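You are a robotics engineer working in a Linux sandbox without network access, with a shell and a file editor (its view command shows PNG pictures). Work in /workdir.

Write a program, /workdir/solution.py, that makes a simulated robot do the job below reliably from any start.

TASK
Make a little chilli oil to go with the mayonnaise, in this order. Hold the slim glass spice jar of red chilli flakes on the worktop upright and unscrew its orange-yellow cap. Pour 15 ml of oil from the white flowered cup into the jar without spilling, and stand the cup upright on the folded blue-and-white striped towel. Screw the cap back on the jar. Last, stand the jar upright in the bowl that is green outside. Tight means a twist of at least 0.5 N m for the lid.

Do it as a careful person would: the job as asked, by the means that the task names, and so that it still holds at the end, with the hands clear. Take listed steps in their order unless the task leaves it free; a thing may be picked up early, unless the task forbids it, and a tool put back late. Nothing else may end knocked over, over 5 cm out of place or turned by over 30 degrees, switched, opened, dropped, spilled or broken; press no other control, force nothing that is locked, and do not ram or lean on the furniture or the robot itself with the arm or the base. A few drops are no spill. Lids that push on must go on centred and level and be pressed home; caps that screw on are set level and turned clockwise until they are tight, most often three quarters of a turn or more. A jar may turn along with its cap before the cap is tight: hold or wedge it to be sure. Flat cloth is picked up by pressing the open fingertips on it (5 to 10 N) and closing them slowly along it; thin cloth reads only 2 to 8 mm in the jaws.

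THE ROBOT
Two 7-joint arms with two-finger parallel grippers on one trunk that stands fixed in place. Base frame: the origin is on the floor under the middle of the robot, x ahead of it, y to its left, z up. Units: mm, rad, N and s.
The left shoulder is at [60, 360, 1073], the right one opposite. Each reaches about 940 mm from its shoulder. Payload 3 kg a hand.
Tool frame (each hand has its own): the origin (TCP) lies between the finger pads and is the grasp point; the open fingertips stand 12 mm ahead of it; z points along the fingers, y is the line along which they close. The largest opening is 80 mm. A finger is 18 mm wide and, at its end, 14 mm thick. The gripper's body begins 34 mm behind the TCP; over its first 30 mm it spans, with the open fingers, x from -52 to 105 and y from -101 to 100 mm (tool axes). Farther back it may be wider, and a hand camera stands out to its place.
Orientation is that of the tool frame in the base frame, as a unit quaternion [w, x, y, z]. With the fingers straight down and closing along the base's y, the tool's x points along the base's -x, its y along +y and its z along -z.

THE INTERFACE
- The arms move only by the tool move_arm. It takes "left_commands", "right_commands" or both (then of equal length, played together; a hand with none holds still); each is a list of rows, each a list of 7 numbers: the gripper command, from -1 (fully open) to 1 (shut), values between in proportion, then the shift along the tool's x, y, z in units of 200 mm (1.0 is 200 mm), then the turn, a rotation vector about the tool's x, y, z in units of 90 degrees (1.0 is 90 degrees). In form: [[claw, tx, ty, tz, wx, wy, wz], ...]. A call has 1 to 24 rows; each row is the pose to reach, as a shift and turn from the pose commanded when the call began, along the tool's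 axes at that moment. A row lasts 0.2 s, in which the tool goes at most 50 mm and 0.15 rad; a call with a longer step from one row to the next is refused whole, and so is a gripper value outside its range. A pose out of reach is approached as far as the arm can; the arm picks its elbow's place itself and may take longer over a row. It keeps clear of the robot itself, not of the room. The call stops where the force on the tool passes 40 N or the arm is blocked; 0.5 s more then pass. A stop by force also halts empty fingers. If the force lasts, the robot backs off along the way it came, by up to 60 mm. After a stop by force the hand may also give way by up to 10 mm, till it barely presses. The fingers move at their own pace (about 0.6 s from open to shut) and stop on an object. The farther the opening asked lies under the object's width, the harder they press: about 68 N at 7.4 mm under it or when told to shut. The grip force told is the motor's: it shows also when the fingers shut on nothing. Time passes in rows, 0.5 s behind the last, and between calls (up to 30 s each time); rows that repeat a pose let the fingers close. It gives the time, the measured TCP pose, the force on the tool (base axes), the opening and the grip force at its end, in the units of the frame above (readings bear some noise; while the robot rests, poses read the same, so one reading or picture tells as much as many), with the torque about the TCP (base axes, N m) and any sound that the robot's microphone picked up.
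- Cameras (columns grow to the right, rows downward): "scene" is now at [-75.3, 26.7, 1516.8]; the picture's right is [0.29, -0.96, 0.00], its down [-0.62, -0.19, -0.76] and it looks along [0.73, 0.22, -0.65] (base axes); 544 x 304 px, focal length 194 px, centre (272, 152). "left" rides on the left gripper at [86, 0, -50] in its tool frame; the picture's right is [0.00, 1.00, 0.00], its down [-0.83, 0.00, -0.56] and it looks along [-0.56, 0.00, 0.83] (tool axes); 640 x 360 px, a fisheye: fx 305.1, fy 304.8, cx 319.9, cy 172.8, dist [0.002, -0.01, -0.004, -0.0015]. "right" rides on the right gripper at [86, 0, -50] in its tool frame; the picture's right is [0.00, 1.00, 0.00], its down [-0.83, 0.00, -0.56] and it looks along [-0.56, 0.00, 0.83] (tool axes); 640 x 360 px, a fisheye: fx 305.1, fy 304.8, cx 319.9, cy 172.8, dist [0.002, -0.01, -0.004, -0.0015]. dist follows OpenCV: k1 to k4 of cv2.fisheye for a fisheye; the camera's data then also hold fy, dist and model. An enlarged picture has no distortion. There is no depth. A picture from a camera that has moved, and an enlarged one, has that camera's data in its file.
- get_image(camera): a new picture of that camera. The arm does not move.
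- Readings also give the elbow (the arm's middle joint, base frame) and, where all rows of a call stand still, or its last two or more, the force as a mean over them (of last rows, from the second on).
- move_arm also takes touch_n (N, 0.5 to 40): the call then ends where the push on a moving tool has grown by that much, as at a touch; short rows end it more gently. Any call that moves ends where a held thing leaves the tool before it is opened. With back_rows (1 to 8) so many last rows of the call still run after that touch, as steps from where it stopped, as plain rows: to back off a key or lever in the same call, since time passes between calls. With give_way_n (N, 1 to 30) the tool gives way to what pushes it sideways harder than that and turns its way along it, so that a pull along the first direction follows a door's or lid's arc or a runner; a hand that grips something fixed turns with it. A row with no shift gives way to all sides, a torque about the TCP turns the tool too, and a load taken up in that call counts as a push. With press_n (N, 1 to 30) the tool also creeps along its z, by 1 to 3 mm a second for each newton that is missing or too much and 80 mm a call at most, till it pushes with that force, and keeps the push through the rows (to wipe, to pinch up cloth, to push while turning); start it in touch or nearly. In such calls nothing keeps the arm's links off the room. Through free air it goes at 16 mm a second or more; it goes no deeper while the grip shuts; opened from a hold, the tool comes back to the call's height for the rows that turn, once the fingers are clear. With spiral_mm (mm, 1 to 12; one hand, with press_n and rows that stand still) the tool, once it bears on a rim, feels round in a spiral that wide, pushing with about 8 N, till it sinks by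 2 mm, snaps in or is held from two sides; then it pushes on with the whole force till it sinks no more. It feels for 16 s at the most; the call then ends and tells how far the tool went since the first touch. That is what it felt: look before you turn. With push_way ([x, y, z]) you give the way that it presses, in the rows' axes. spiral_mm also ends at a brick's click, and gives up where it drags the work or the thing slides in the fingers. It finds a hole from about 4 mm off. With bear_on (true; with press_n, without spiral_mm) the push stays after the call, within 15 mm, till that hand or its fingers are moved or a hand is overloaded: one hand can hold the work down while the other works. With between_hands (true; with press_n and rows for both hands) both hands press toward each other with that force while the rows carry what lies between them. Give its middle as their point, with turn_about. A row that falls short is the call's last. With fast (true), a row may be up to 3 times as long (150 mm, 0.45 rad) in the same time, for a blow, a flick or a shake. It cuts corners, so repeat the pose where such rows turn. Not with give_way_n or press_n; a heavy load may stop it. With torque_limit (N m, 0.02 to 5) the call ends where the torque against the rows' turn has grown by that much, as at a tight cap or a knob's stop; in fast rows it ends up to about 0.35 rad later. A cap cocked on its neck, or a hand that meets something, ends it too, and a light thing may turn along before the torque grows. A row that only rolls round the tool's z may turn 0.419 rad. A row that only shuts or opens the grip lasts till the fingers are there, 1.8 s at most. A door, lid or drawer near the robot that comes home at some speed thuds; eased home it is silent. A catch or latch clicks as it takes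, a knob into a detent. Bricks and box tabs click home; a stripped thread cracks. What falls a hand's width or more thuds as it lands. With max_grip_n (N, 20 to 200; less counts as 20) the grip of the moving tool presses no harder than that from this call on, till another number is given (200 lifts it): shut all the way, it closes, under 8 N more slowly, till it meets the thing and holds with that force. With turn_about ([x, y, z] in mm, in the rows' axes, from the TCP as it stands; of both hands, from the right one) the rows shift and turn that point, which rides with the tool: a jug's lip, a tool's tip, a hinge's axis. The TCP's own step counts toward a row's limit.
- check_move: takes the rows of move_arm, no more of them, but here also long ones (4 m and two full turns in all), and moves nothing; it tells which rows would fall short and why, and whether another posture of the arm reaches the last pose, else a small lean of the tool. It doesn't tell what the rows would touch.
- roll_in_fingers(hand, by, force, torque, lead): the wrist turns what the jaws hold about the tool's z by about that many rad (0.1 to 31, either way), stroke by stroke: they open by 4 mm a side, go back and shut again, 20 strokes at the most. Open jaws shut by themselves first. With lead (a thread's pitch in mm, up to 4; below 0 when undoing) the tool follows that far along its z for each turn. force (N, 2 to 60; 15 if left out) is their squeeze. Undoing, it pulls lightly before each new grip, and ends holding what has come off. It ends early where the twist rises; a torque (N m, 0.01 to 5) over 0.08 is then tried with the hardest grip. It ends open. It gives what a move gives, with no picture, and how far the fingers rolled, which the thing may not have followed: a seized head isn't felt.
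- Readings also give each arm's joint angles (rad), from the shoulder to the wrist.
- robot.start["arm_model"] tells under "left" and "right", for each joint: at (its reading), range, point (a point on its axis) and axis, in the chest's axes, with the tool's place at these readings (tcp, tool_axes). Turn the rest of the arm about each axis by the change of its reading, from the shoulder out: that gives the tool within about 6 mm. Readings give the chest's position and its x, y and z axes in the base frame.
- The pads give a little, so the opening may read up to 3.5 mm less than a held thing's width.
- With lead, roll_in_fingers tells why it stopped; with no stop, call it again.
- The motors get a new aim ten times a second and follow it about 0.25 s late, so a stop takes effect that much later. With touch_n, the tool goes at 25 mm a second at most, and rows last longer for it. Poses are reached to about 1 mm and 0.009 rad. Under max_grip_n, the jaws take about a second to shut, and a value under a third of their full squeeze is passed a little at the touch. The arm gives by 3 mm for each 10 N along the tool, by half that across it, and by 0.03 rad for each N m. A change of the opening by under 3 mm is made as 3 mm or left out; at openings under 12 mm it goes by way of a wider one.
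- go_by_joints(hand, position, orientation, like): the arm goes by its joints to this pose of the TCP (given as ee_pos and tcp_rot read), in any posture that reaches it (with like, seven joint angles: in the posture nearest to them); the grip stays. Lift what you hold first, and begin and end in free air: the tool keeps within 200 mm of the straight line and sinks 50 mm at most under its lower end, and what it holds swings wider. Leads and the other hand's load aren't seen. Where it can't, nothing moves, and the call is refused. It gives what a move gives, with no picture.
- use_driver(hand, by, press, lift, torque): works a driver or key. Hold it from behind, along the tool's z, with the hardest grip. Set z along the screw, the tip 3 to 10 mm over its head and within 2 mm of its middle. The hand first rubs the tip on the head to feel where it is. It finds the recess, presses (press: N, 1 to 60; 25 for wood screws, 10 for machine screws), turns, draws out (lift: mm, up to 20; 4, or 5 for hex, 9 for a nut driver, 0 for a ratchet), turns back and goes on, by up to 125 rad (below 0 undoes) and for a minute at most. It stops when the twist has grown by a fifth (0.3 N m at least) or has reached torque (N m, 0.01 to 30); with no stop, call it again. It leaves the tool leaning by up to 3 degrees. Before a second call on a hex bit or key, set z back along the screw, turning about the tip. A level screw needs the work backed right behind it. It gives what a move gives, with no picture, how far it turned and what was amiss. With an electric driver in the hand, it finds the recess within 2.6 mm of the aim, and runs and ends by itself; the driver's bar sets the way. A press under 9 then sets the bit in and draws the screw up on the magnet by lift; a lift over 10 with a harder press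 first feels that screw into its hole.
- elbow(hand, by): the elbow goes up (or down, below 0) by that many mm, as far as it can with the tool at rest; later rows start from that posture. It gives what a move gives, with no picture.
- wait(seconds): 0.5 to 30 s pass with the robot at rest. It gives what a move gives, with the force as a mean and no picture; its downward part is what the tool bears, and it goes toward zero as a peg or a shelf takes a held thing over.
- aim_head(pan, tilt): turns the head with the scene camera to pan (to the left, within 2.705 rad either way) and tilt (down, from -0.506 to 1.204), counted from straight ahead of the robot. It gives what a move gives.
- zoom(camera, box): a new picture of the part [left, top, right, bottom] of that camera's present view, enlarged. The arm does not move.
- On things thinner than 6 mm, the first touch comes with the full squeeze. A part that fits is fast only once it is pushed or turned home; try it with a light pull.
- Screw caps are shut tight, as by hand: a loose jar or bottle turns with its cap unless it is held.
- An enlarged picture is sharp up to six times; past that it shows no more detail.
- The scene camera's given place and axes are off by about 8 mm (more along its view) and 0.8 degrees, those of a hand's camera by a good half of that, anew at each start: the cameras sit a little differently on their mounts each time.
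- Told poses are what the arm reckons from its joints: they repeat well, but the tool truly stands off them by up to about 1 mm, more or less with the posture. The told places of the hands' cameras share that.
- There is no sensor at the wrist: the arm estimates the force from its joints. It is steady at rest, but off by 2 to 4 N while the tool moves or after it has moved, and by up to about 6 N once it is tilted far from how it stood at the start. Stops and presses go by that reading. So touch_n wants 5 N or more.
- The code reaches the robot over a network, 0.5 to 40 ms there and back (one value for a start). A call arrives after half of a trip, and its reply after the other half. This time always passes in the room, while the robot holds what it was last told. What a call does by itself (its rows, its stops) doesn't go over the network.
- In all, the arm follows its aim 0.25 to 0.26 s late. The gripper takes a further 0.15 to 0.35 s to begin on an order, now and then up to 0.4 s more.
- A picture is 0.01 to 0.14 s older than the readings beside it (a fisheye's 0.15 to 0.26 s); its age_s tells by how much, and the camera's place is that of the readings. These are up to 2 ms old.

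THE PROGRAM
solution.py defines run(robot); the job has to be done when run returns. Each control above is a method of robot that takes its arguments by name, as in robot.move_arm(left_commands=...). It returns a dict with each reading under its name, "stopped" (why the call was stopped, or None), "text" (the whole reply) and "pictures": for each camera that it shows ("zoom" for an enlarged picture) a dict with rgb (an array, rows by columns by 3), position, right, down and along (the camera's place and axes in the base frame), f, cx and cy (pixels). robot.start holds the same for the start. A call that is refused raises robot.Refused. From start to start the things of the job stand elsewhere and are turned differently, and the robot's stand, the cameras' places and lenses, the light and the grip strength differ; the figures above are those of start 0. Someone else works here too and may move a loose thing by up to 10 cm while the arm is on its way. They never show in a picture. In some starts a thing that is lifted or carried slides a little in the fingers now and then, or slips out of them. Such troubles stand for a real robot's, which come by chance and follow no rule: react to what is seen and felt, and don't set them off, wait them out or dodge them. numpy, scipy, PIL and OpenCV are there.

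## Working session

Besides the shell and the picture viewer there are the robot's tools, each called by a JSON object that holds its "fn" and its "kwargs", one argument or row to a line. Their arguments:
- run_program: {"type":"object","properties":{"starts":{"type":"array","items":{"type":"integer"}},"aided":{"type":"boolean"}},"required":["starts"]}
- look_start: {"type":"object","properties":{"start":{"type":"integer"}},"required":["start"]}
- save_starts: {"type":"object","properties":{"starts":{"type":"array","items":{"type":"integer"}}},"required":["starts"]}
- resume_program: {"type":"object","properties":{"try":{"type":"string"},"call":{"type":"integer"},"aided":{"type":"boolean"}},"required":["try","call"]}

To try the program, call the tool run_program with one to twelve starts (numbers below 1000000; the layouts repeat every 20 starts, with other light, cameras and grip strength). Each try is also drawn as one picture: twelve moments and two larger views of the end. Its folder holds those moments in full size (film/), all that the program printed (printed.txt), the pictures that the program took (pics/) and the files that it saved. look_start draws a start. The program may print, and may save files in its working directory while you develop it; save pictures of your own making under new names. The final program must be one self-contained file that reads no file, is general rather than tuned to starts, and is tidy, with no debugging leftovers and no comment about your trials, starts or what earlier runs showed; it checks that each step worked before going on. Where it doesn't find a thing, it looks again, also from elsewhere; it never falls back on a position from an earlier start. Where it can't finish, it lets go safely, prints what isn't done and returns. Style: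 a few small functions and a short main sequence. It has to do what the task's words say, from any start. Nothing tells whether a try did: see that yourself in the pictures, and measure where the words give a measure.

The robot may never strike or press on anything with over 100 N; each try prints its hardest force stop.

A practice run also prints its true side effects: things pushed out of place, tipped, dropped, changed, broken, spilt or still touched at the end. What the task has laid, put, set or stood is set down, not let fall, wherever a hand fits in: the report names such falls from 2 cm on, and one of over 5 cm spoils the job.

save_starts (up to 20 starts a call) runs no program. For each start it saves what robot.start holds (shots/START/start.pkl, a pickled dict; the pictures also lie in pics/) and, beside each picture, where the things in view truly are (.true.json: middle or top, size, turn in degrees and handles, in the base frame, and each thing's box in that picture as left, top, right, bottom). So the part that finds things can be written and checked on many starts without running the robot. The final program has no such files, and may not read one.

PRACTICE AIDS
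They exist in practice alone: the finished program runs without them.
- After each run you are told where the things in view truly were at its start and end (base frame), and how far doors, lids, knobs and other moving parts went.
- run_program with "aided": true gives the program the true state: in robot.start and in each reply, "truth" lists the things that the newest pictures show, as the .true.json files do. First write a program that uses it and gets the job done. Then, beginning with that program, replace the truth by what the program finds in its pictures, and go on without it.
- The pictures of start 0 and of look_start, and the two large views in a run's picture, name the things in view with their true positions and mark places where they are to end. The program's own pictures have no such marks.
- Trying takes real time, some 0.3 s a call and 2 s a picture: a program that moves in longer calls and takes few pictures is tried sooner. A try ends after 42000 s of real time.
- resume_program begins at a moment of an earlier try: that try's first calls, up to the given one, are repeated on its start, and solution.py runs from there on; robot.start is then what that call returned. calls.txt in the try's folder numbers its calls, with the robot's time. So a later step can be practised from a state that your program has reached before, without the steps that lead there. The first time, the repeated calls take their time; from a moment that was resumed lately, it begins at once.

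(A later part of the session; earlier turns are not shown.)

{"fn": "run_program", "kwargs": {
  "starts": [70120,81341,92562,13783,24905,35126,46348,57570,68793,79015,80236,91458]
}}

```text
start 70120: the program ran to its end; ended at 557 s after 360 calls; force stops 0; side effects: none; picture: runs/059_start70120/film.png
truly, at the start (base frame, mm): chilli flakes jar middle [907.0, 316.0, 950.0], turned 56.0 degrees; flowered cup middle [587.0, -34.0, 943.0], turned 12.0 degrees; folded tea towel middle [704.0, 458.0, 908.0], turned 158.0 degrees; dip bowl top [692.0, -241.0, 908.0], turned -164.0 degrees
truly, at the end (base frame, mm): chilli flakes jar middle [692.0, -252.0, 958.0], turned 9.0 degrees; flowered cup middle [692.0, 461.0, 959.0], turned 27.0 degrees; folded tea towel middle [704.0, 458.0, 908.0], turned 158.0 degrees; dip bowl top [693.0, -246.0, 908.0], turned -165.0 degrees; lid middle [692.0, -252.0, 1003.0], turned 138.0 degrees; green bowl middle [693.0, -246.0, 934.0], turned -165.0 degrees
truly, parts that move: kitchen scale tare button slides from 0 (shut) to 2 (open) mm: -0 at the start, -0 to -0 on the way, -0 at the end; kettle switch turns from 0 (shut) to 14 (open) degrees: 0 at the start, 0 to 0 on the way, 0 at the end; kettle lid turns from 0 (shut) to 82 (open) degrees: -0 at the start, -0 to -0 on the way, -0 at the end; top drawer slides from 0 (shut) to 475 (open) mm: 0 at the start, 0 to 0 on the way, 0 at the end; second drawer slides from 0 (shut) to 475 (open) mm: 0 at the start, 0 to 0 on the way, 0 at the end; blender turbo key slides from 0 (shut) to 2 (open) mm: -0 at the start, -0 to -0 on the way, -0 at the end; blender on key slides from 0 (shut) to 2 (open) mm: -0 at the start, -0 to -0 on the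 way, -0 at the end; speed dial turns from 0 (shut) to 160 (open) degrees: 0 at the start, 0 to 0 on the way, 0 at the end
Poured 14.8 ml of oil, by the level in the cup.
All done.

start 81341: the program ran to its end; ended at 515 s after 302 calls; force stops 0; side effects: none; picture: runs/059_start81341/film.png
truly, at the start (base frame, mm): chilli flakes jar middle [612.0, 41.0, 950.0], turned -46.0 degrees; flowered cup middle [486.0, -168.0, 943.0], turned 72.0 degrees; folded tea towel middle [526.0, 390.0, 908.0], turned 119.0 degrees; dip bowl top [425.0, -448.0, 908.0], turned 28.0 degrees; lid middle [612.0, 41.0, 994.0], turned -46.0 degrees; stick blender middle [769.0, -396.0, 1171.0], turned -70.0 degrees; blender shaft middle [720.0, -413.0, 1000.0], turned -70.0 degrees; blending beaker middle [693.0, -423.0, 977.0], turned -90.0 degrees; green bowl middle [425.0, -448.0, 934.0], turned 28.0 degrees; kitchen scale tare button middle [734.0, 55.0, 919.0], slid to -0.0 (shut 0.0, open 2.0)
truly, at the end (base frame, mm): chilli flakes jar middle [425.0, -450.0, 958.0], turned -97.0 degrees; flowered cup middle [519.0, 394.0, 959.0], turned 43.0 degrees; folded tea towel middle [526.0, 390.0, 908.0], turned 119.0 degrees; dip bowl top [425.0, -448.0, 908.0], turned 28.0 degrees; lid middle [425.0, -450.0, 1002.0], turned 28.0 degrees; green bowl middle [425.0, -448.0, 934.0], turned 28.0 degrees; blender turbo key middle [745.0, -404.0, 1203.0], slid to -0.0 (shut 0.0, open 2.0); blender on key middle [751.0, -402.0, 1227.0], slid to -0.0 (shut 0.0, open 2.0); stick blender middle [769.0, -396.0, 1171.0], turned -70.0 degrees; blender shaft middle [720.0, -413.0, 1000.0], turned -70.0 degrees; speed dial middle [782.0, -391.0, 1269.0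], turned to 0.0 degrees (shut 0.0, open 160.0); blending beaker middle [693.0, -423.0, 977.0], turned -90.0 degrees
truly, parts that move: kitchen scale tare button slides from 0 (shut) to 2 (open) mm: -0 at the start, -0 to -0 on the way, -0 at the end; socket switch turns from -9 (shut) to 9 (open) degrees: 9 at the start, 9 to 9 on the way, 9 at the end; blender turbo key slides from 0 (shut) to 2 (open) mm: -0 at the start, -0 to -0 on the way, -0 at the end; kettle lid turns from 0 (shut) to 82 (open) degrees: -0 at the start, -0 to -0 on the way, -0 at the end; kettle switch turns from 0 (shut) to 14 (open) degrees: 0 at the start, 0 to 0 on the way, 0 at the end; blender on key slides from 0 (shut) to 2 (open) mm: -0 at the start, -0 to -0 on the way, -0 at the end; speed dial turns from 0 (shut) to 160 (open) degrees: 0 at the start, 0 to 0 on the way, 0 at the end; top drawer slides from 0 (shut) to 475 (open) mm: 0 at the start, 0 to 0 on the way, 0 at the end
Poured 13.5 ml of oil, by the level in the cup.
All done.

start 92562: the program ran to its end; ended at 600 s after 367 calls; force stops 0; side effects: none; picture: runs/059_start92562/film.png
truly, at the start (base frame, mm): chilli flakes jar middle [812.0, 268.0, 950.0], turned 42.0 degrees; flowered cup middle [543.0, -65.0, 943.0], turned 25.0 degrees; folded tea towel middle [613.0, 161.0, 908.0], turned -70.0 degrees; dip bowl top [611.0, -264.0, 908.0], turned -163.0 degrees; lid middle [812.0, 268.0, 994.0], turned 42.0 degrees; green bowl middle [611.0, -264.0, 934.0], turned -163.0 degrees
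truly, at the end (base frame, mm): chilli flakes jar middle [609.0, -265.0, 958.0], turned -12.0 degrees; flowered cup middle [607.0, 173.0, 959.0], turned 22.0 degrees; folded tea towel middle [613.0, 161.0, 908.0], turned -70.0 degrees; dip bowl top [611.0, -264.0, 908.0], turned -163.0 degrees; lid middle [609.0, -265.0, 1002.0], turned 111.0 degrees; green bowl middle [611.0, -264.0, 934.0], turned -163.0 degrees
truly, parts that move: blender turbo key slides from 0 (shut) to 2 (open) mm: -0 at the start, -0 to -0 on the way, -0 at the end; blender on key slides from 0 (shut) to 2 (open) mm: -0 at the start, -0 to -0 on the way, -0 at the end; kitchen scale tare button slides from 0 (shut) to 2 (open) mm: -0 at the start, -0 to -0 on the way, -0 at the end; top drawer slides from 0 (shut) to 475 (open) mm: 0 at the start, 0 to 0 on the way, 0 at the end; second drawer slides from 0 (shut) to 475 (open) mm: 0 at the start, 0 to 0 on the way, 0 at the end; socket switch turns from -9 (shut) to 9 (open) degrees: 9 at the start, 9 to 9 on the way, 9 at the end; kettle lid turns from 0 (shut) to 82 (open) degrees: -0 at the start, -0 to -0 on the way, -0 at the end; kettle switch turns from 0 (shut) to 14 (open) degrees: 0 at the start, 0 to 0 on the way, 0 at the end
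Poured 14.4 ml of oil, by the level in the cup.
All done.

start 13783: the program ran to its end; ended at 636 s after 406 calls; force stops 0; side effects: none; picture: runs/059_start13783/film.png
truly, at the start (base frame, mm): chilli flakes jar middle [842.0, 12.0, 950.0], turned -79.0 degrees; flowered cup middle [587.0, -138.0, 943.0], turned -112.0 degrees; folded tea towel middle [671.0, 222.0, 908.0], turned 26.0 degrees; dip bowl top [632.0, -403.0, 908.0], turned -100.0 degrees; green bowl middle [632.0, -403.0, 934.0], turned -100.0 degrees
truly, at the end (base frame, mm): chilli flakes jar middle [632.0, -405.0, 958.0], turned -124.0 degrees; flowered cup middle [674.0, 232.0, 959.0], turned -23.0 degrees; folded tea towel middle [671.0, 222.0, 908.0], turned 26.0 degrees; dip bowl top [632.0, -403.0, 908.0], turned -100.0 degrees; lid middle [632.0, -405.0, 1002.0], turned -7.0 degrees; green bowl middle [632.0, -403.0, 934.0], turned -100.0 degrees
truly, parts that move: kitchen scale tare button slides from 0 (shut) to 2 (open) mm: -0 at the start, -0 to -0 on the way, -0 at the end; socket switch turns from -9 (shut) to 9 (open) degrees: 9 at the start, 9 to 9 on the way, 9 at the end; kettle switch turns from 0 (shut) to 14 (open) degrees: 0 at the start, 0 to 0 on the way, 0 at the end; top drawer slides from 0 (shut) to 475 (open) mm: 0 at the start, 0 to 0 on the way, 0 at the end; second drawer slides from 0 (shut) to 475 (open) mm: 0 at the start, 0 to 0 on the way, 0 at the end; blender turbo key slides from 0 (shut) to 2 (open) mm: -0 at the start, -0 to -0 on the way, -0 at the end; blender on key slides from 0 (shut) to 2 (open) mm: -0 at the start, -0 to -0 on the way, -0 at the end; speed dial turns from 0 (shut) to 160 (open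) degrees: 0 at the start, 0 to 0 on the way, 0 at the end
pour_oil: the cup slipped or met something
Poured 14.7 ml of oil, by the level in the cup.
All done.

start 24905: the program ran to its end; ended at 626 s after 393 calls; force stops 0; side effects: none; picture: runs/059_start24905/film.png
truly, at the start (base frame, mm): chilli flakes jar middle [753.0, 126.0, 950.0], turned -148.0 degrees; flowered cup middle [680.0, -116.0, 943.0], turned -129.0 degrees; folded tea towel middle [705.0, 342.0, 908.0], turned 130.0 degrees; dip bowl top [662.0, -327.0, 908.0], turned 99.0 degrees; lid middle [753.0, 126.0, 994.0], turned -148.0 degrees; green bowl middle [662.0, -327.0, 934.0], turned 99.0 degrees
truly, at the end (base frame, mm): chilli flakes jar middle [663.0, -328.0, 958.0], turned 156.0 degrees; flowered cup middle [702.0, 348.0, 959.0], turned -20.0 degrees; folded tea towel middle [705.0, 342.0, 908.0], turned 130.0 degrees; dip bowl top [662.0, -327.0, 908.0], turned 99.0 degrees; lid middle [663.0, -328.0, 1002.0], turned -81.0 degrees; green bowl middle [662.0, -327.0, 934.0], turned 99.0 degrees
truly, parts that move: blender turbo key slides from 0 (shut) to 2 (open) mm: -0 at the start, -0 to -0 on the way, -0 at the end; blender on key slides from 0 (shut) to 2 (open) mm: -0 at the start, -0 to -0 on the way, -0 at the end; kitchen scale tare button slides from 0 (shut) to 2 (open) mm: -0 at the start, -0 to -0 on the way, -0 at the end; socket switch turns from -9 (shut) to 9 (open) degrees: 9 at the start, 9 to 9 on the way, 9 at the end; kettle switch turns from 0 (shut) to 14 (open) degrees: 0 at the start, 0 to 0 on the way, 0 at the end; top drawer slides from 0 (shut) to 475 (open) mm: 0 at the start, 0 to 0 on the way, 0 at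 the end; second drawer slides from 0 (shut) to 475 (open) mm: 0 at the start, 0 to 0 on the way, 0 at the end; speed dial turns from 0 (shut) to 160 (open) degrees: 0 at the start, 0 to 0 on the way, 0 at the end
pour_oil: the cup slipped or met something
Poured 14.6 ml of oil, by the level in the cup.
All done.

start 35126: the program ran to its end; ended at 572 s after 334 calls; force stops 0; side effects: none; picture: runs/059_start35126/film.png
truly, at the start (base frame, mm): chilli flakes jar middle [695.0, -64.0, 950.0], turned -23.0 degrees; flowered cup middle [534.0, -206.0, 943.0], turned 160.0 degrees; folded tea towel middle [480.0, 304.0, 908.0], turned 26.0 degrees; dip bowl top [529.0, -480.0, 908.0], turned -107.0 degrees; blender turbo key middle [845.0, -504.0, 1203.0], slid to -0.0 (shut 0.0, open 2.0); stick blender middle [869.0, -496.0, 1171.0], turned -70.0 degrees; lid middle [695.0, -64.0, 994.0], turned -23.0 degrees; green bowl middle [529.0, -480.0, 934.0], turned -107.0 degrees; blender shaft middle [820.0, -513.0, 1000.0], turned -70.0 degrees; blending beaker middle [793.0, -522.0, 977.0], turned -90.0 degrees; kitchen scale tare button middle [834.0, -45.0, 919.0], slid to -0.0 (shut 0.0, open 2.0)
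truly, at the end (base frame, mm): chilli flakes jar middle [528.0, -482.0, 958.0], turned -63.0 degrees; flowered cup middle [489.0, 297.0, 959.0], turned -128.0 degrees; folded tea towel middle [480.0, 304.0, 908.0], turned 26.0 degrees; dip bowl top [529.0, -480.0, 908.0], turned -107.0 degrees; lid middle [528.0, -482.0, 1002.0], turned 63.0 degrees; green bowl middle [529.0, -480.0, 934.0], turned -107.0 degrees; blender turbo key middle [845.0, -504.0, 1203.0], slid to -0.0 (shut 0.0, open 2.0); blender on key middle [851.0, -502.0, 1227.0], slid to -0.0 (shut 0.0, open 2.0)
truly, parts that move: blender turbo key slides from 0 (shut) to 2 (open) mm: -0 at the start, -0 to -0 on the way, -0 at the end; kitchen scale tare button slides from 0 (shut) to 2 (open) mm: -0 at the start, -0 to -0 on the way, -0 at the end; socket switch turns from -9 (shut) to 9 (open) degrees: 9 at the start, 9 to 9 on the way, 9 at the end; kettle switch turns from 0 (shut) to 14 (open) degrees: 0 at the start, 0 to 0 on the way, 0 at the end; top drawer slides from 0 (shut) to 475 (open) mm: 0 at the start, 0 to 0 on the way, 0 at the end; blender on key slides from 0 (shut) to 2 (open) mm: -0 at the start, -0 to -0 on the way, -0 at the end; second drawer slides from 0 (shut) to 475 (open) mm: 0 at the start, 0 to 0 on the way, 0 at the end; speed dial turns from 0 (shut) to 160 (open) degrees: 0 at the start, 0 to 0 on the way, 0 at the end
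Poured 14.4 ml of oil, by the level in the cup.
All done.

start 46348: the program ran to its end; ended at 554 s after 368 calls; force stops 0; side effects: none; picture: runs/059_start46348/film.png
truly, at the start (base frame, mm): chilli flakes jar middle [775.0, 89.0, 950.0], turned 32.0 degrees; flowered cup middle [732.0, -129.0, 943.0], turned 172.0 degrees; folded tea towel middle [638.0, 394.0, 908.0], turned -8.0 degrees; dip bowl top [621.0, -418.0, 908.0], turned -179.0 degrees; lid middle [775.0, 89.0, 994.0], turned 33.0 degrees
truly, at the end (base frame, mm): chilli flakes jar middle [620.0, -415.0, 958.0], turned -25.0 degrees; flowered cup middle [637.0, 376.0, 959.0], turned -157.0 degrees; folded tea towel middle [638.0, 394.0, 908.0], turned -8.0 degrees; dip bowl top [621.0, -418.0, 908.0], turned -179.0 degrees; lid middle [620.0, -415.0, 1003.0], turned 106.0 degrees; green bowl middle [621.0, -418.0, 934.0], turned -179.0 degrees
truly, parts that move: kitchen scale tare button slides from 0 (shut) to 2 (open) mm: -0 at the start, -0 to -0 on the way, -0 at the end; kettle switch turns from 0 (shut) to 14 (open) degrees: 0 at the start, 0 to 0 on the way, 0 at the end; socket switch turns from -9 (shut) to 9 (open) degrees: 9 at the start, 9 to 9 on the way, 9 at the end; top drawer slides from 0 (shut) to 475 (open) mm: 0 at the start, 0 to 0 on the way, 0 at the end; second drawer slides from 0 (shut) to 475 (open) mm: 0 at the start, 0 to 0 on the way, 0 at the end; blender turbo key slides from 0 (shut) to 2 (open) mm: -0 at the start, -0 to -0 on the way, -0 at the end; blender on key slides from 0 (shut) to 2 (open) mm: -0 at the start, -0 to -0 on the way, -0 at the end; speed dial turns from 0 (shut) to 160 (open) degrees: 0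 at the start, 0 to 0 on the way, 0 at the end
Poured 18.9 ml of oil, by the level in the cup.
All done.

start 57570: the program ran to its end; ended at 565 s after 331 calls; force stops 0; side effects: none; picture: runs/059_start57570/film.png
truly, at the start (base frame, mm): chilli flakes jar middle [673.0, 235.0, 950.0], turned 124.0 degrees; flowered cup middle [533.0, -26.0, 943.0], turned -163.0 degrees; folded tea towel middle [565.0, 415.0, 908.0], turned 161.0 degrees; dip bowl top [470.0, -429.0, 908.0], turned -124.0 degrees; blender on key middle [801.0, -352.0, 1227.0], slid to -0.0 (shut 0.0, open 2.0); blender turbo key middle [795.0, -354.0, 1203.0], slid to -0.0 (shut 0.0, open 2.0); stick blender middle [819.0, -346.0, 1171.0], turned -70.0 degrees; speed dial middle [832.0, -341.0, 1269.0], turned to 0.0 degrees (shut 0.0, open 160.0); lid middle [673.0, 235.0, 994.0], turned 124.0 degrees; blender shaft middle [770.0, -363.0, 1000.0], turned -70.0 degrees; blending beaker middle [743.0, -373.0, 977.0], turned -90.0 degrees; green bowl middle [470.0, -429.0, 934.0], turned -124.0 degrees
truly, at the end (base frame, mm): chilli flakes jar middle [470.0, -429.0, 958.0], turned 49.0 degrees; flowered cup middle [569.0, 397.0, 959.0], turned -158.0 degrees; folded tea towel middle [565.0, 415.0, 908.0], turned 161.0 degrees; dip bowl top [470.0, -429.0, 908.0], turned -124.0 degrees; lid middle [470.0, -429.0, 1002.0], turned 177.0 degrees; green bowl middle [470.0, -429.0, 934.0], turned -124.0 degrees; blender turbo key middle [795.0, -354.0, 1203.0], slid to -0.0 (shut 0.0, open 2.0); blender on key middle [801.0, -352.0, 1227.0], slid to -0.0 (shut 0.0, open 2.0); stick blender middle [819.0, -346.0, 1171.0], turned -70.0 degrees; blender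 shaft middle [770.0, -363.0, 1000.0], turned -70.0 degrees; blending beaker middle [743.0, -373.0, 977.0], turned -90.0 degrees; speed dial middle [832.0, -341.0, 1269.0], turned to 0.0 degrees (shut 0.0, open 160.0)
truly, parts that move: blender on key slides from 0 (shut) to 2 (open) mm: -0 at the start, -0 to -0 on the way, -0 at the end; blender turbo key slides from 0 (shut) to 2 (open) mm: -0 at the start, -0 to -0 on the way, -0 at the end; speed dial turns from 0 (shut) to 160 (open) degrees: 0 at the start, 0 to 0 on the way, 0 at the end; kitchen scale tare button slides from 0 (shut) to 2 (open) mm: -0 at the start, -0 to -0 on the way, -0 at the end; socket switch turns from -9 (shut) to 9 (open) degrees: 9 at the start, 9 to 9 on the way, 9 at the end; kettle switch turns from 0 (shut) to 14 (open) degrees: 0 at the start, 0 to 0 on the way, 0 at the end; kettle lid turns from 0 (shut) to 82 (open) degrees: -0 at the start, -0 to -0 on the way, -0 at the end; top drawer slides from 0 (shut) to 475 (open) mm: 0 at the start, 0 to 0 on the way, 0 at the end
Poured 14.8 ml of oil, by the level in the cup.
All done.

start 68793: the program ran to its end; ended at 525 s after 316 calls; force stops 0; side effects: none; picture: runs/059_start68793/film.png
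truly, at the start (base frame, mm): chilli flakes jar middle [665.0, 194.0, 950.0], turned 58.0 degrees; flowered cup middle [538.0, -17.0, 943.0], turned -69.0 degrees; folded tea towel middle [458.0, 157.0, 908.0], turned -73.0 degrees; dip bowl top [484.0, -341.0, 908.0], turned 44.0 degrees; blender on key middle [801.0, -352.0, 1227.0], slid to -0.0 (shut 0.0, open 2.0); blender turbo key middle [795.0, -354.0, 1203.0], slid to -0.0 (shut 0.0, open 2.0); stick blender middle [819.0, -346.0, 1171.0], turned -70.0 degrees; blender shaft middle [770.0, -363.0, 1000.0], turned -70.0 degrees; blending beaker middle [743.0, -373.0, 977.0], turned -90.0 degrees; green bowl middle [484.0, -341.0, 934.0], turned 44.0 degrees; lid middle [665.0, 194.0, 994.0], turned 58.0 degrees; blender cord middle [909.0, -269.0, 957.0]
truly, at the end (base frame, mm): chilli flakes jar middle [484.0, -341.0, 958.0], turned 18.0 degrees; flowered cup middle [468.0, 168.0, 959.0], turned -40.0 degrees; folded tea towel middle [459.0, 158.0, 908.0], turned -73.0 degrees; dip bowl top [484.0, -341.0, 908.0], turned 44.0 degrees; lid middle [484.0, -341.0, 1003.0], turned 150.0 degrees; green bowl middle [484.0, -341.0, 934.0], turned 44.0 degrees; blender turbo key middle [795.0, -354.0, 1203.0], slid to -0.0 (shut 0.0, open 2.0); blender on key middle [801.0, -352.0, 1227.0], slid to -0.0 (shut 0.0, open 2.0); stick blender middle [819.0, -346.0, 1171.0], turned -70.0 degrees; blender shaft middle [770.0, -363.0, 1000.0], turned -70.0 degrees; blending beaker middle [743.0, -373.0, 977.0], turned -90.0 degrees; speed dial middle [832.0, -341.0, 1269.0], turned to 0.0 degrees (shut 0.0, open 160.0)
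truly, parts that move: blender on key slides from 0 (shut) to 2 (open) mm: -0 at the start, -0 to -0 on the way, -0 at the end; blender turbo key slides from 0 (shut) to 2 (open) mm: -0 at the start, -0 to -0 on the way, -0 at the end; kitchen scale tare button slides from 0 (shut) to 2 (open) mm: -0 at the start, -0 to -0 on the way, -0 at the end; socket switch turns from -9 (shut) to 9 (open) degrees: 9 at the start, 9 to 9 on the way, 9 at the end; kettle switch turns from 0 (shut) to 14 (open) degrees: 0 at the start, 0 to 0 on the way, 0 at the end; kettle lid turns from 0 (shut) to 82 (open) degrees: -0 at the start, -0 to -0 on the way, -0 at the end; speed dial turns from 0 (shut) to 160 (open) degrees: 0 at the start, 0 to 0 on the way, 0 at the end; top drawer slides from 0 (shut) to 475 (open) mm: 0 at the start, 0 to 0 on the way, 0 at the end
Poured 14.8 ml of oil, by the level in the cup.
All done.

start 79015: the program ran to its end; ended at 541 s after 327 calls; force stops 0; side effects: none; picture: runs/059_start79015/film.png
truly, at the start (base frame, mm): chilli flakes jar middle [591.0, 145.0, 950.0], turned -175.0 degrees; flowered cup middle [422.0, 34.0, 943.0], turned 94.0 degrees; folded tea towel middle [532.0, 314.0, 908.0], turned 178.0 degrees; dip bowl top [412.0, -346.0, 908.0], turned -24.0 degrees; lid middle [591.0, 145.0, 994.0], turned -175.0 degrees; speed dial middle [782.0, -391.0, 1269.0], turned to 0.0 degrees (shut 0.0, open 160.0); stick blender middle [769.0, -396.0, 1171.0], turned -70.0 degrees; green bowl middle [412.0, -346.0, 934.0], turned -24.0 degrees
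truly, at the end (base frame, mm): chilli flakes jar middle [411.0, -346.0, 958.0], turned 142.0 degrees; flowered cup middle [521.0, 308.0, 959.0], turned 142.0 degrees; folded tea towel middle [532.0, 314.0, 908.0], turned 178.0 degrees; dip bowl top [412.0, -346.0, 908.0], turned -24.0 degrees; lid middle [411.0, -346.0, 1003.0], turned -91.0 degrees; green bowl middle [412.0, -346.0, 934.0], turned -24.0 degrees; blender turbo key middle [745.0, -404.0, 1203.0], slid to -0.0 (shut 0.0, open 2.0); blender on key middle [751.0, -402.0, 1227.0], slid to -0.0 (shut 0.0, open 2.0); stick blender middle [769.0, -396.0, 1171.0], turned -70.0 degrees; blender shaft middle [720.0, -413.0, 1000.0], turned -70.0 degrees; speed dial middle [782.0, -391.0, 1269.0], turned to 0.0 degrees (shut 0.0, open 160.0); blending beaker middle [693.0, -423.0, 977.0], turned -90.0 degrees
truly, parts that move: speed dial turns from 0 (shut) to 160 (open) degrees: 0 at the start, 0 to 0 on the way, 0 at the end; kitchen scale tare button slides from 0 (shut) to 2 (open) mm: -0 at the start, -0 to -0 on the way, -0 at the end; socket switch turns from -9 (shut) to 9 (open) degrees: 9 at the start, 9 to 9 on the way, 9 at the end; blender turbo key slides from 0 (shut) to 2 (open) mm: -0 at the start, -0 to -0 on the way, -0 at the end; kettle lid turns from 0 (shut) to 82 (open) degrees: -0 at the start, -0 to -0 on the way, -0 at the end; kettle switch turns from 0 (shut) to 14 (open) degrees: 0 at the start, 0 to 0 on the way, 0 at the end; top drawer slides from 0 (shut) to 475 (open) mm: 0 at the start, 0 to 0 on the way, 0 at the end; blender on key slides from 0 (shut) to 2 (open) mm: -0 at the start, -0 to -0 on the way, -0 at the end
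Poured 17.9 ml of oil, by the level in the cup.
All done.

start 80236: the program ran to its end; ended at 559 s after 348 calls; force stops 0; side effects: none; picture: runs/059_start80236/film.png
truly, at the start (base frame, mm): chilli flakes jar middle [831.0, 18.0, 950.0], turned 153.0 degrees; flowered cup middle [726.0, -130.0, 943.0], turned 178.0 degrees; folded tea towel middle [579.0, 297.0, 908.0], turned -179.0 degrees; dip bowl top [639.0, -495.0, 908.0], turned 2.0 degrees; green bowl middle [639.0, -495.0, 934.0], turned 2.0 degrees
truly, at the end (base frame, mm): chilli flakes jar middle [637.0, -495.0, 958.0], turned 92.0 degrees; flowered cup middle [580.0, 286.0, 959.0], turned -156.0 degrees; folded tea towel middle [579.0, 297.0, 908.0], turned -179.0 degrees; dip bowl top [639.0, -495.0, 908.0], turned 2.0 degrees; lid middle [637.0, -495.0, 1003.0], turned -131.0 degrees; green bowl middle [639.0, -495.0, 934.0], turned 2.0 degrees
truly, parts that move: kitchen scale tare button slides from 0 (shut) to 2 (open) mm: -0 at the start, -0 to -0 on the way, -0 at the end; kettle switch turns from 0 (shut) to 14 (open) degrees: 0 at the start, 0 to 0 on the way, 0 at the end; socket switch turns from -9 (shut) to 9 (open) degrees: 9 at the start, 9 to 9 on the way, 9 at the end; kettle lid turns from 0 (shut) to 82 (open) degrees: -0 at the start, -0 to -0 on the way, -0 at the end; top drawer slides from 0 (shut) to 475 (open) mm: 0 at the start, 0 to 0 on the way, 0 at the end; second drawer slides from 0 (shut) to 475 (open) mm: 0 at the start, 0 to 0 on the way, 0 at the end; blender turbo key slides from 0 (shut) to 2 (open) mm: -0 at the start, -0 to -0 on the way, -0 at the end; blender on key slides from 0 (shut) to 2 (open) mm: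 -0 at the start, -0 to -0 on the way, -0 at the end
Poured 16.3 ml of oil, by the level in the cup.
All done.

start 91458: the program ran to its end; ended at 636 s after 472 calls; force stops 0; side effects: none; picture: runs/059_start91458/film.png
truly, at the start (base frame, mm): chilli flakes jar middle [844.0, 154.0, 950.0], turned 64.0 degrees; flowered cup middle [724.0, -108.0, 943.0], turned 173.0 degrees; folded tea towel middle [645.0, 170.0, 908.0], turned 167.0 degrees; dip bowl top [699.0, -494.0, 908.0], turned -126.0 degrees
truly, at the end (base frame, mm): chilli flakes jar middle [697.0, -495.0, 958.0], turned -3.0 degrees; flowered cup middle [645.0, 183.0, 959.0], turned -20.0 degrees; folded tea towel middle [645.0, 170.0, 908.0], turned 167.0 degrees; dip bowl top [699.0, -494.0, 908.0], turned -126.0 degrees; lid middle [697.0, -495.0, 1002.0], turned 123.0 degrees; green bowl middle [699.0, -494.0, 934.0], turned -126.0 degrees
truly, parts that move: kitchen scale tare button slides from 0 (shut) to 2 (open) mm: -0 at the start, -0 to -0 on the way, -0 at the end; top drawer slides from 0 (shut) to 475 (open) mm: 0 at the start, 0 to 0 on the way, 0 at the end; socket switch turns from -9 (shut) to 9 (open) degrees: 9 at the start, 9 to 9 on the way, 9 at the end; second drawer slides from 0 (shut) to 475 (open) mm: 0 at the start, 0 to 0 on the way, 0 at the end; kettle switch turns from 0 (shut) to 14 (open) degrees: 0 at the start, 0 to 0 on the way, 0 at the end; blender turbo key slides from 0 (shut) to 2 (open) mm: -0 at the start, -0 to -0 on the way, -0 at the end; blender on key slides from 0 (shut) to 2 (open) mm: -0 at the start, -0 to -0 on the way, -0 at the end; speed dial turns from 0 (shut) to 160 (open) degrees: 0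 at the start, 0 to 0 on the way, 0 at the end
open_jar: no hand can move the cup
open_jar: no hand can move the cup
Poured 16.0 ml of oil, by the level in the cup.
All done.
```

```bash
cd /workdir && ls runs | tail -20
```

```text
058_start189
058_start191
058_start192
058_start194
058_start197
058_start199
058_start200
058_start204
059_start13783
059_start24905
059_start35126
059_start46348
059_start57570
059_start68793
059_start70120
059_start79015
059_start80236
059_start81341
059_start91458
059_start92562
```

```bash
cd /workdir && cat src/60_pour.py
```

```text
# ---------------------------------------------------------------- the oil

DOSE = 15.0                             # ml
ML_PER_MM = 3.25                        # of the oil's depth in the cup
CUP_DEPTH, BRIM = 82.5, 1.2             # the oil stops running when it stands this high over the lip
POURING_LEAN, POURING_GRIP = 44, 12     # the fingers take the cup this far under its rim
CUP_VIEW = [165, 50, 475, 360]          # the part of the hand's picture that shows the held cup


def tilt_for(depth, brim):
    """The tilt at which oil that deep in the upright cup stands so high over the lip."""
    tilts, x = np.radians(np.arange(85, 10, -0.5))[:, None], np.linspace(-CUP_BORE, CUP_BORE, 200)
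    depths = np.maximum(CUP_DEPTH - (CUP_BORE - x) * np.tan(tilts) + brim / np.cos(tilts), 0)
    return np.interp(depth, np.average(depths, 1, np.sqrt(CUP_BORE ** 2 - x ** 2)), np.degrees(tilts[:, 0]))


class HeldCup:
    """The cup in the left hand, as the hand's camera sees it. It must still stand when this is made."""

    def __init__(self, hand, rim):
        self.hand = hand
        self.upright = standing = hand.pose[4]          # the hand's lean at which the cup is upright
        self.rim = hand.axes.T @ (rim - hand.place)     # the rim's middle, in tool axes
        self.skew = 0.0                                 # how far the camera sees an upright cup lean
        self.gauge()
        self.skew, self.upright = standing - self.upright, standing

    def axes(self):
        """Toward the lip, sideways and toward the cup's floor."""
        return attitude(self.hand.pose[3], self.hand.pose[4] - self.upright)

    def match_rim(self, view, near):
        """Places that the rim's middle may have slid to, and how well the picture shows it at each."""
        slides = lattice(np.arange(-8, 8.1, 0.25), np.arange(-1, 1.1, 0.5), np.arange(-4, 9, 0.5))
        middles = near + slides @ self.axes().T
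        rims = np.array([ring(CUP_BORE, n=40), ring(CUP_RADIUS, n=40)]) @ self.axes().T
        return middles, view.follows(middles[:, None, None] + rims).mean((1, 2))

    def gauge(self):
        """Measure how the upright cup sits in the fingers, and how deep its oil is."""
        self.hand.call("wait", seconds=4)
        view = self.hand.look_closely(CUP_VIEW)
        middles, scores = self.match_rim(view, self.hand.place + self.hand.axes @ self.rim)
        rim, rim_share = fit_circle(view, middles[scores.argmax()], self.axes(), CUP_BORE, 6)
        oil, oil_share = fit_circle(view, rim + OVER_OIL * self.axes()[:, 2], np.eye(3), CUP_BORE, 30)
        if rim_share < 0.3 or oil_share < 0.5:
            raise Trouble("the oil cannot be gauged")
        yaw, lean = self.hand.pose[3:]
        self.upright = lean + self.skew - np.degrees(np.arctan2((oil - rim) @ heading(yaw), (rim - oil)[2]))
        self.rim = self.hand.axes.T @ (rim - self.hand.place)
        self.seen = view.axes.T @ (middles[scores.argmax()] - view.origin)
        self.depth = CUP_DEPTH - np.linalg.norm(oil - rim)

    def has_slid(self):
        view = self.hand.look_closely(CUP_VIEW)
        before = view.origin + view.axes @ self.seen
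        middles, scores = self.match_rim(view, before)
        return scores.max() > scores[np.linalg.norm(middles - before, axis=1) < 0.8].max() + 0.1

    def pose(self, mouth, yaw, tilt, back=0.0):
        """The hand's pose for this tilt: the lip as near the mouth's middle as the cup's wall lets it."""
        c, s = np.cos(np.radians(tilt)), np.sin(np.radians(tilt))
        rise = min((2.5 + (NECK_RADIUS - 3) * c) / max(s, 0.1), 12)
        short = NECK_RADIUS + (2.5 - rise * s) / c + max(0, 8 - tilt / 4) + back
        rim = at(mouth, TOP + JAR_HEIGHT + rise) - short * heading(yaw) - CUP_RADIUS * attitude(yaw, -tilt)[:, 0]
        return np.r_[rim - attitude(yaw, self.upright - tilt) @ self.rim, yaw, self.upright - tilt]

    def tip(self, mouth, yaw, keep):
        """Tilt slowly till only this depth of oil can stay, let it run, and come upright. False if the cup slid."""
        brink, last = tilt_for(self.depth, -2), tilt_for(keep, BRIM)
        tilt = 0.0
        try:
            for _ in range(40):
                quick = tilt < brink - 1
                goal = min(tilt + 20, brink) if quick else min(tilt + 1, (tilt + last) / 2 + 0.15)
                tilts = np.linspace(tilt, goal, 12 if quick else 6)[1:]
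                steady = self.hand.follow([self.pose(mouth, yaw, t, max(0, 15 - t / 2)) for t in tilts])
                tilt = self.upright - self.hand.pose[4]
                if not steady:
                    raise Trouble("the arm cannot tilt the cup")
                if self.has_slid():
                    return False
                if tilt > last - 0.15:
                    break
            self.hand.call("wait", seconds=5)
            return True
        finally:
            dripping = max(tilt - 12, 0)
            self.hand.follow([self.pose(mouth, yaw, t) for t in np.linspace(tilt, dripping, 5)[1:]])
            self.hand.call("wait", seconds=1.5)
            self.hand.follow([self.pose(mouth, yaw, t, max(0, 15 - t / 2)) for t in np.linspace(dripping, 0, 22)])


def pouring_poses(mouth, yaw):
    """Roughly where the hand is before, during and at the end of a pour."""
    return [posed(mouth - back * heading(yaw), TOP + height, yaw, POURING_LEAN - tilt)
            for back, height, tilt in ((110, 98, 0), (62, 98, 0), (25, 130, 55), (8, 143, 78))]


def ways_to_pour(kitchen, place, handle, mouth):
    """Poses that take the cup at this place with its handle toward the wrist, each with the yaw to pour at."""
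    bulks = kitchen.others(kitchen.cup, kitchen.jar)
    options = [(yaw, wrap(handle + 180 + off - yaw), off) for yaw in (235, 60) for off in (0, 20, -20, 40, -40)]
    for yaw, turn, _ in sorted(options, key=lambda option: abs(option[1]) + abs(option[2]) / 2):
        pose, pouring = posed(place, place[2] - POURING_GRIP, yaw + turn, POURING_LEAN), pouring_poses(mouth, yaw)
        if (abs(turn) < 80 and room([pose, backed(pose, 60)], [*bulks, *kitchen.jar.bulk(mouth)]) > 10
                and room(pouring, bulks) > 10
                and kitchen.left.can(backed(pose, 60), pose, raised(pose, LIFT), *pouring)):
            yield pose, yaw


def move_cup_aside(kitchen, mouth, poses):
    """Stand the cup clear of these poses, and so that the left hand can take it to pour."""
    cup = kitchen.cup
    spots = [at(spot, TOP + CUP_HEIGHT) for spot in kitchen.bare_spots(55, (380, 800), (-300, 330))
             if apart(spot, mouth) > 165 and gap(spot, kitchen.others(cup)) > cup.radius + 30
             and room(poses, [(spot, cup.radius, TOP + CUP_HEIGHT)]) > 20]
    spots.sort(key=lambda spot: apart(spot, cup.place) + 4 * max(apart(spot, kitchen.left.shoulder) - 700, 0))
    for spot in spots[:40]:
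        handles = [handle for handle in (30, 60, 90)
                   if all(any(ways_to_pour(kitchen, spot, handle + off, mouth)) for off in (-8, 8))]
        if handles:
            cup.handle += shift(kitchen, cup, spot, [wrap(handle - cup.handle) for handle in handles])
            return
    raise Trouble("there is no free place for the cup")


def take_cup(kitchen):
    """Take the cup as for pouring; if it stands wrong for that, move it first. Returns the yaw to pour at."""
    cup, jar = kitchen.cup, kitchen.jar
    for again in (False, True):
        if again:
            move_cup_aside(kitchen, jar.place, [posed(jar.place, CLEAR, 0, 0)])
        for pose, yaw in ways_to_pour(kitchen, cup.place, cup.handle, jar.place):
            take(kitchen.left, cup, pose)
            return yaw
    raise Trouble("the left hand cannot take the cup")


def towel_is_under(hand, towel):
    """The held cup hides much of the towel: its stripes must show ahead of the cup, and nowhere far from it."""
    view = hand.look()
    stripes = ndimage.binary_opening(view.mask("blue"), np.ones((2, 2)))
    reach = apart(view.on_level(np.argwhere(stripes)[:, ::-1], towel.place[2]), towel.place)
    return np.sum(reach < 75) > 100 and np.mean(reach > towel.radius + 20) < 0.05
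```

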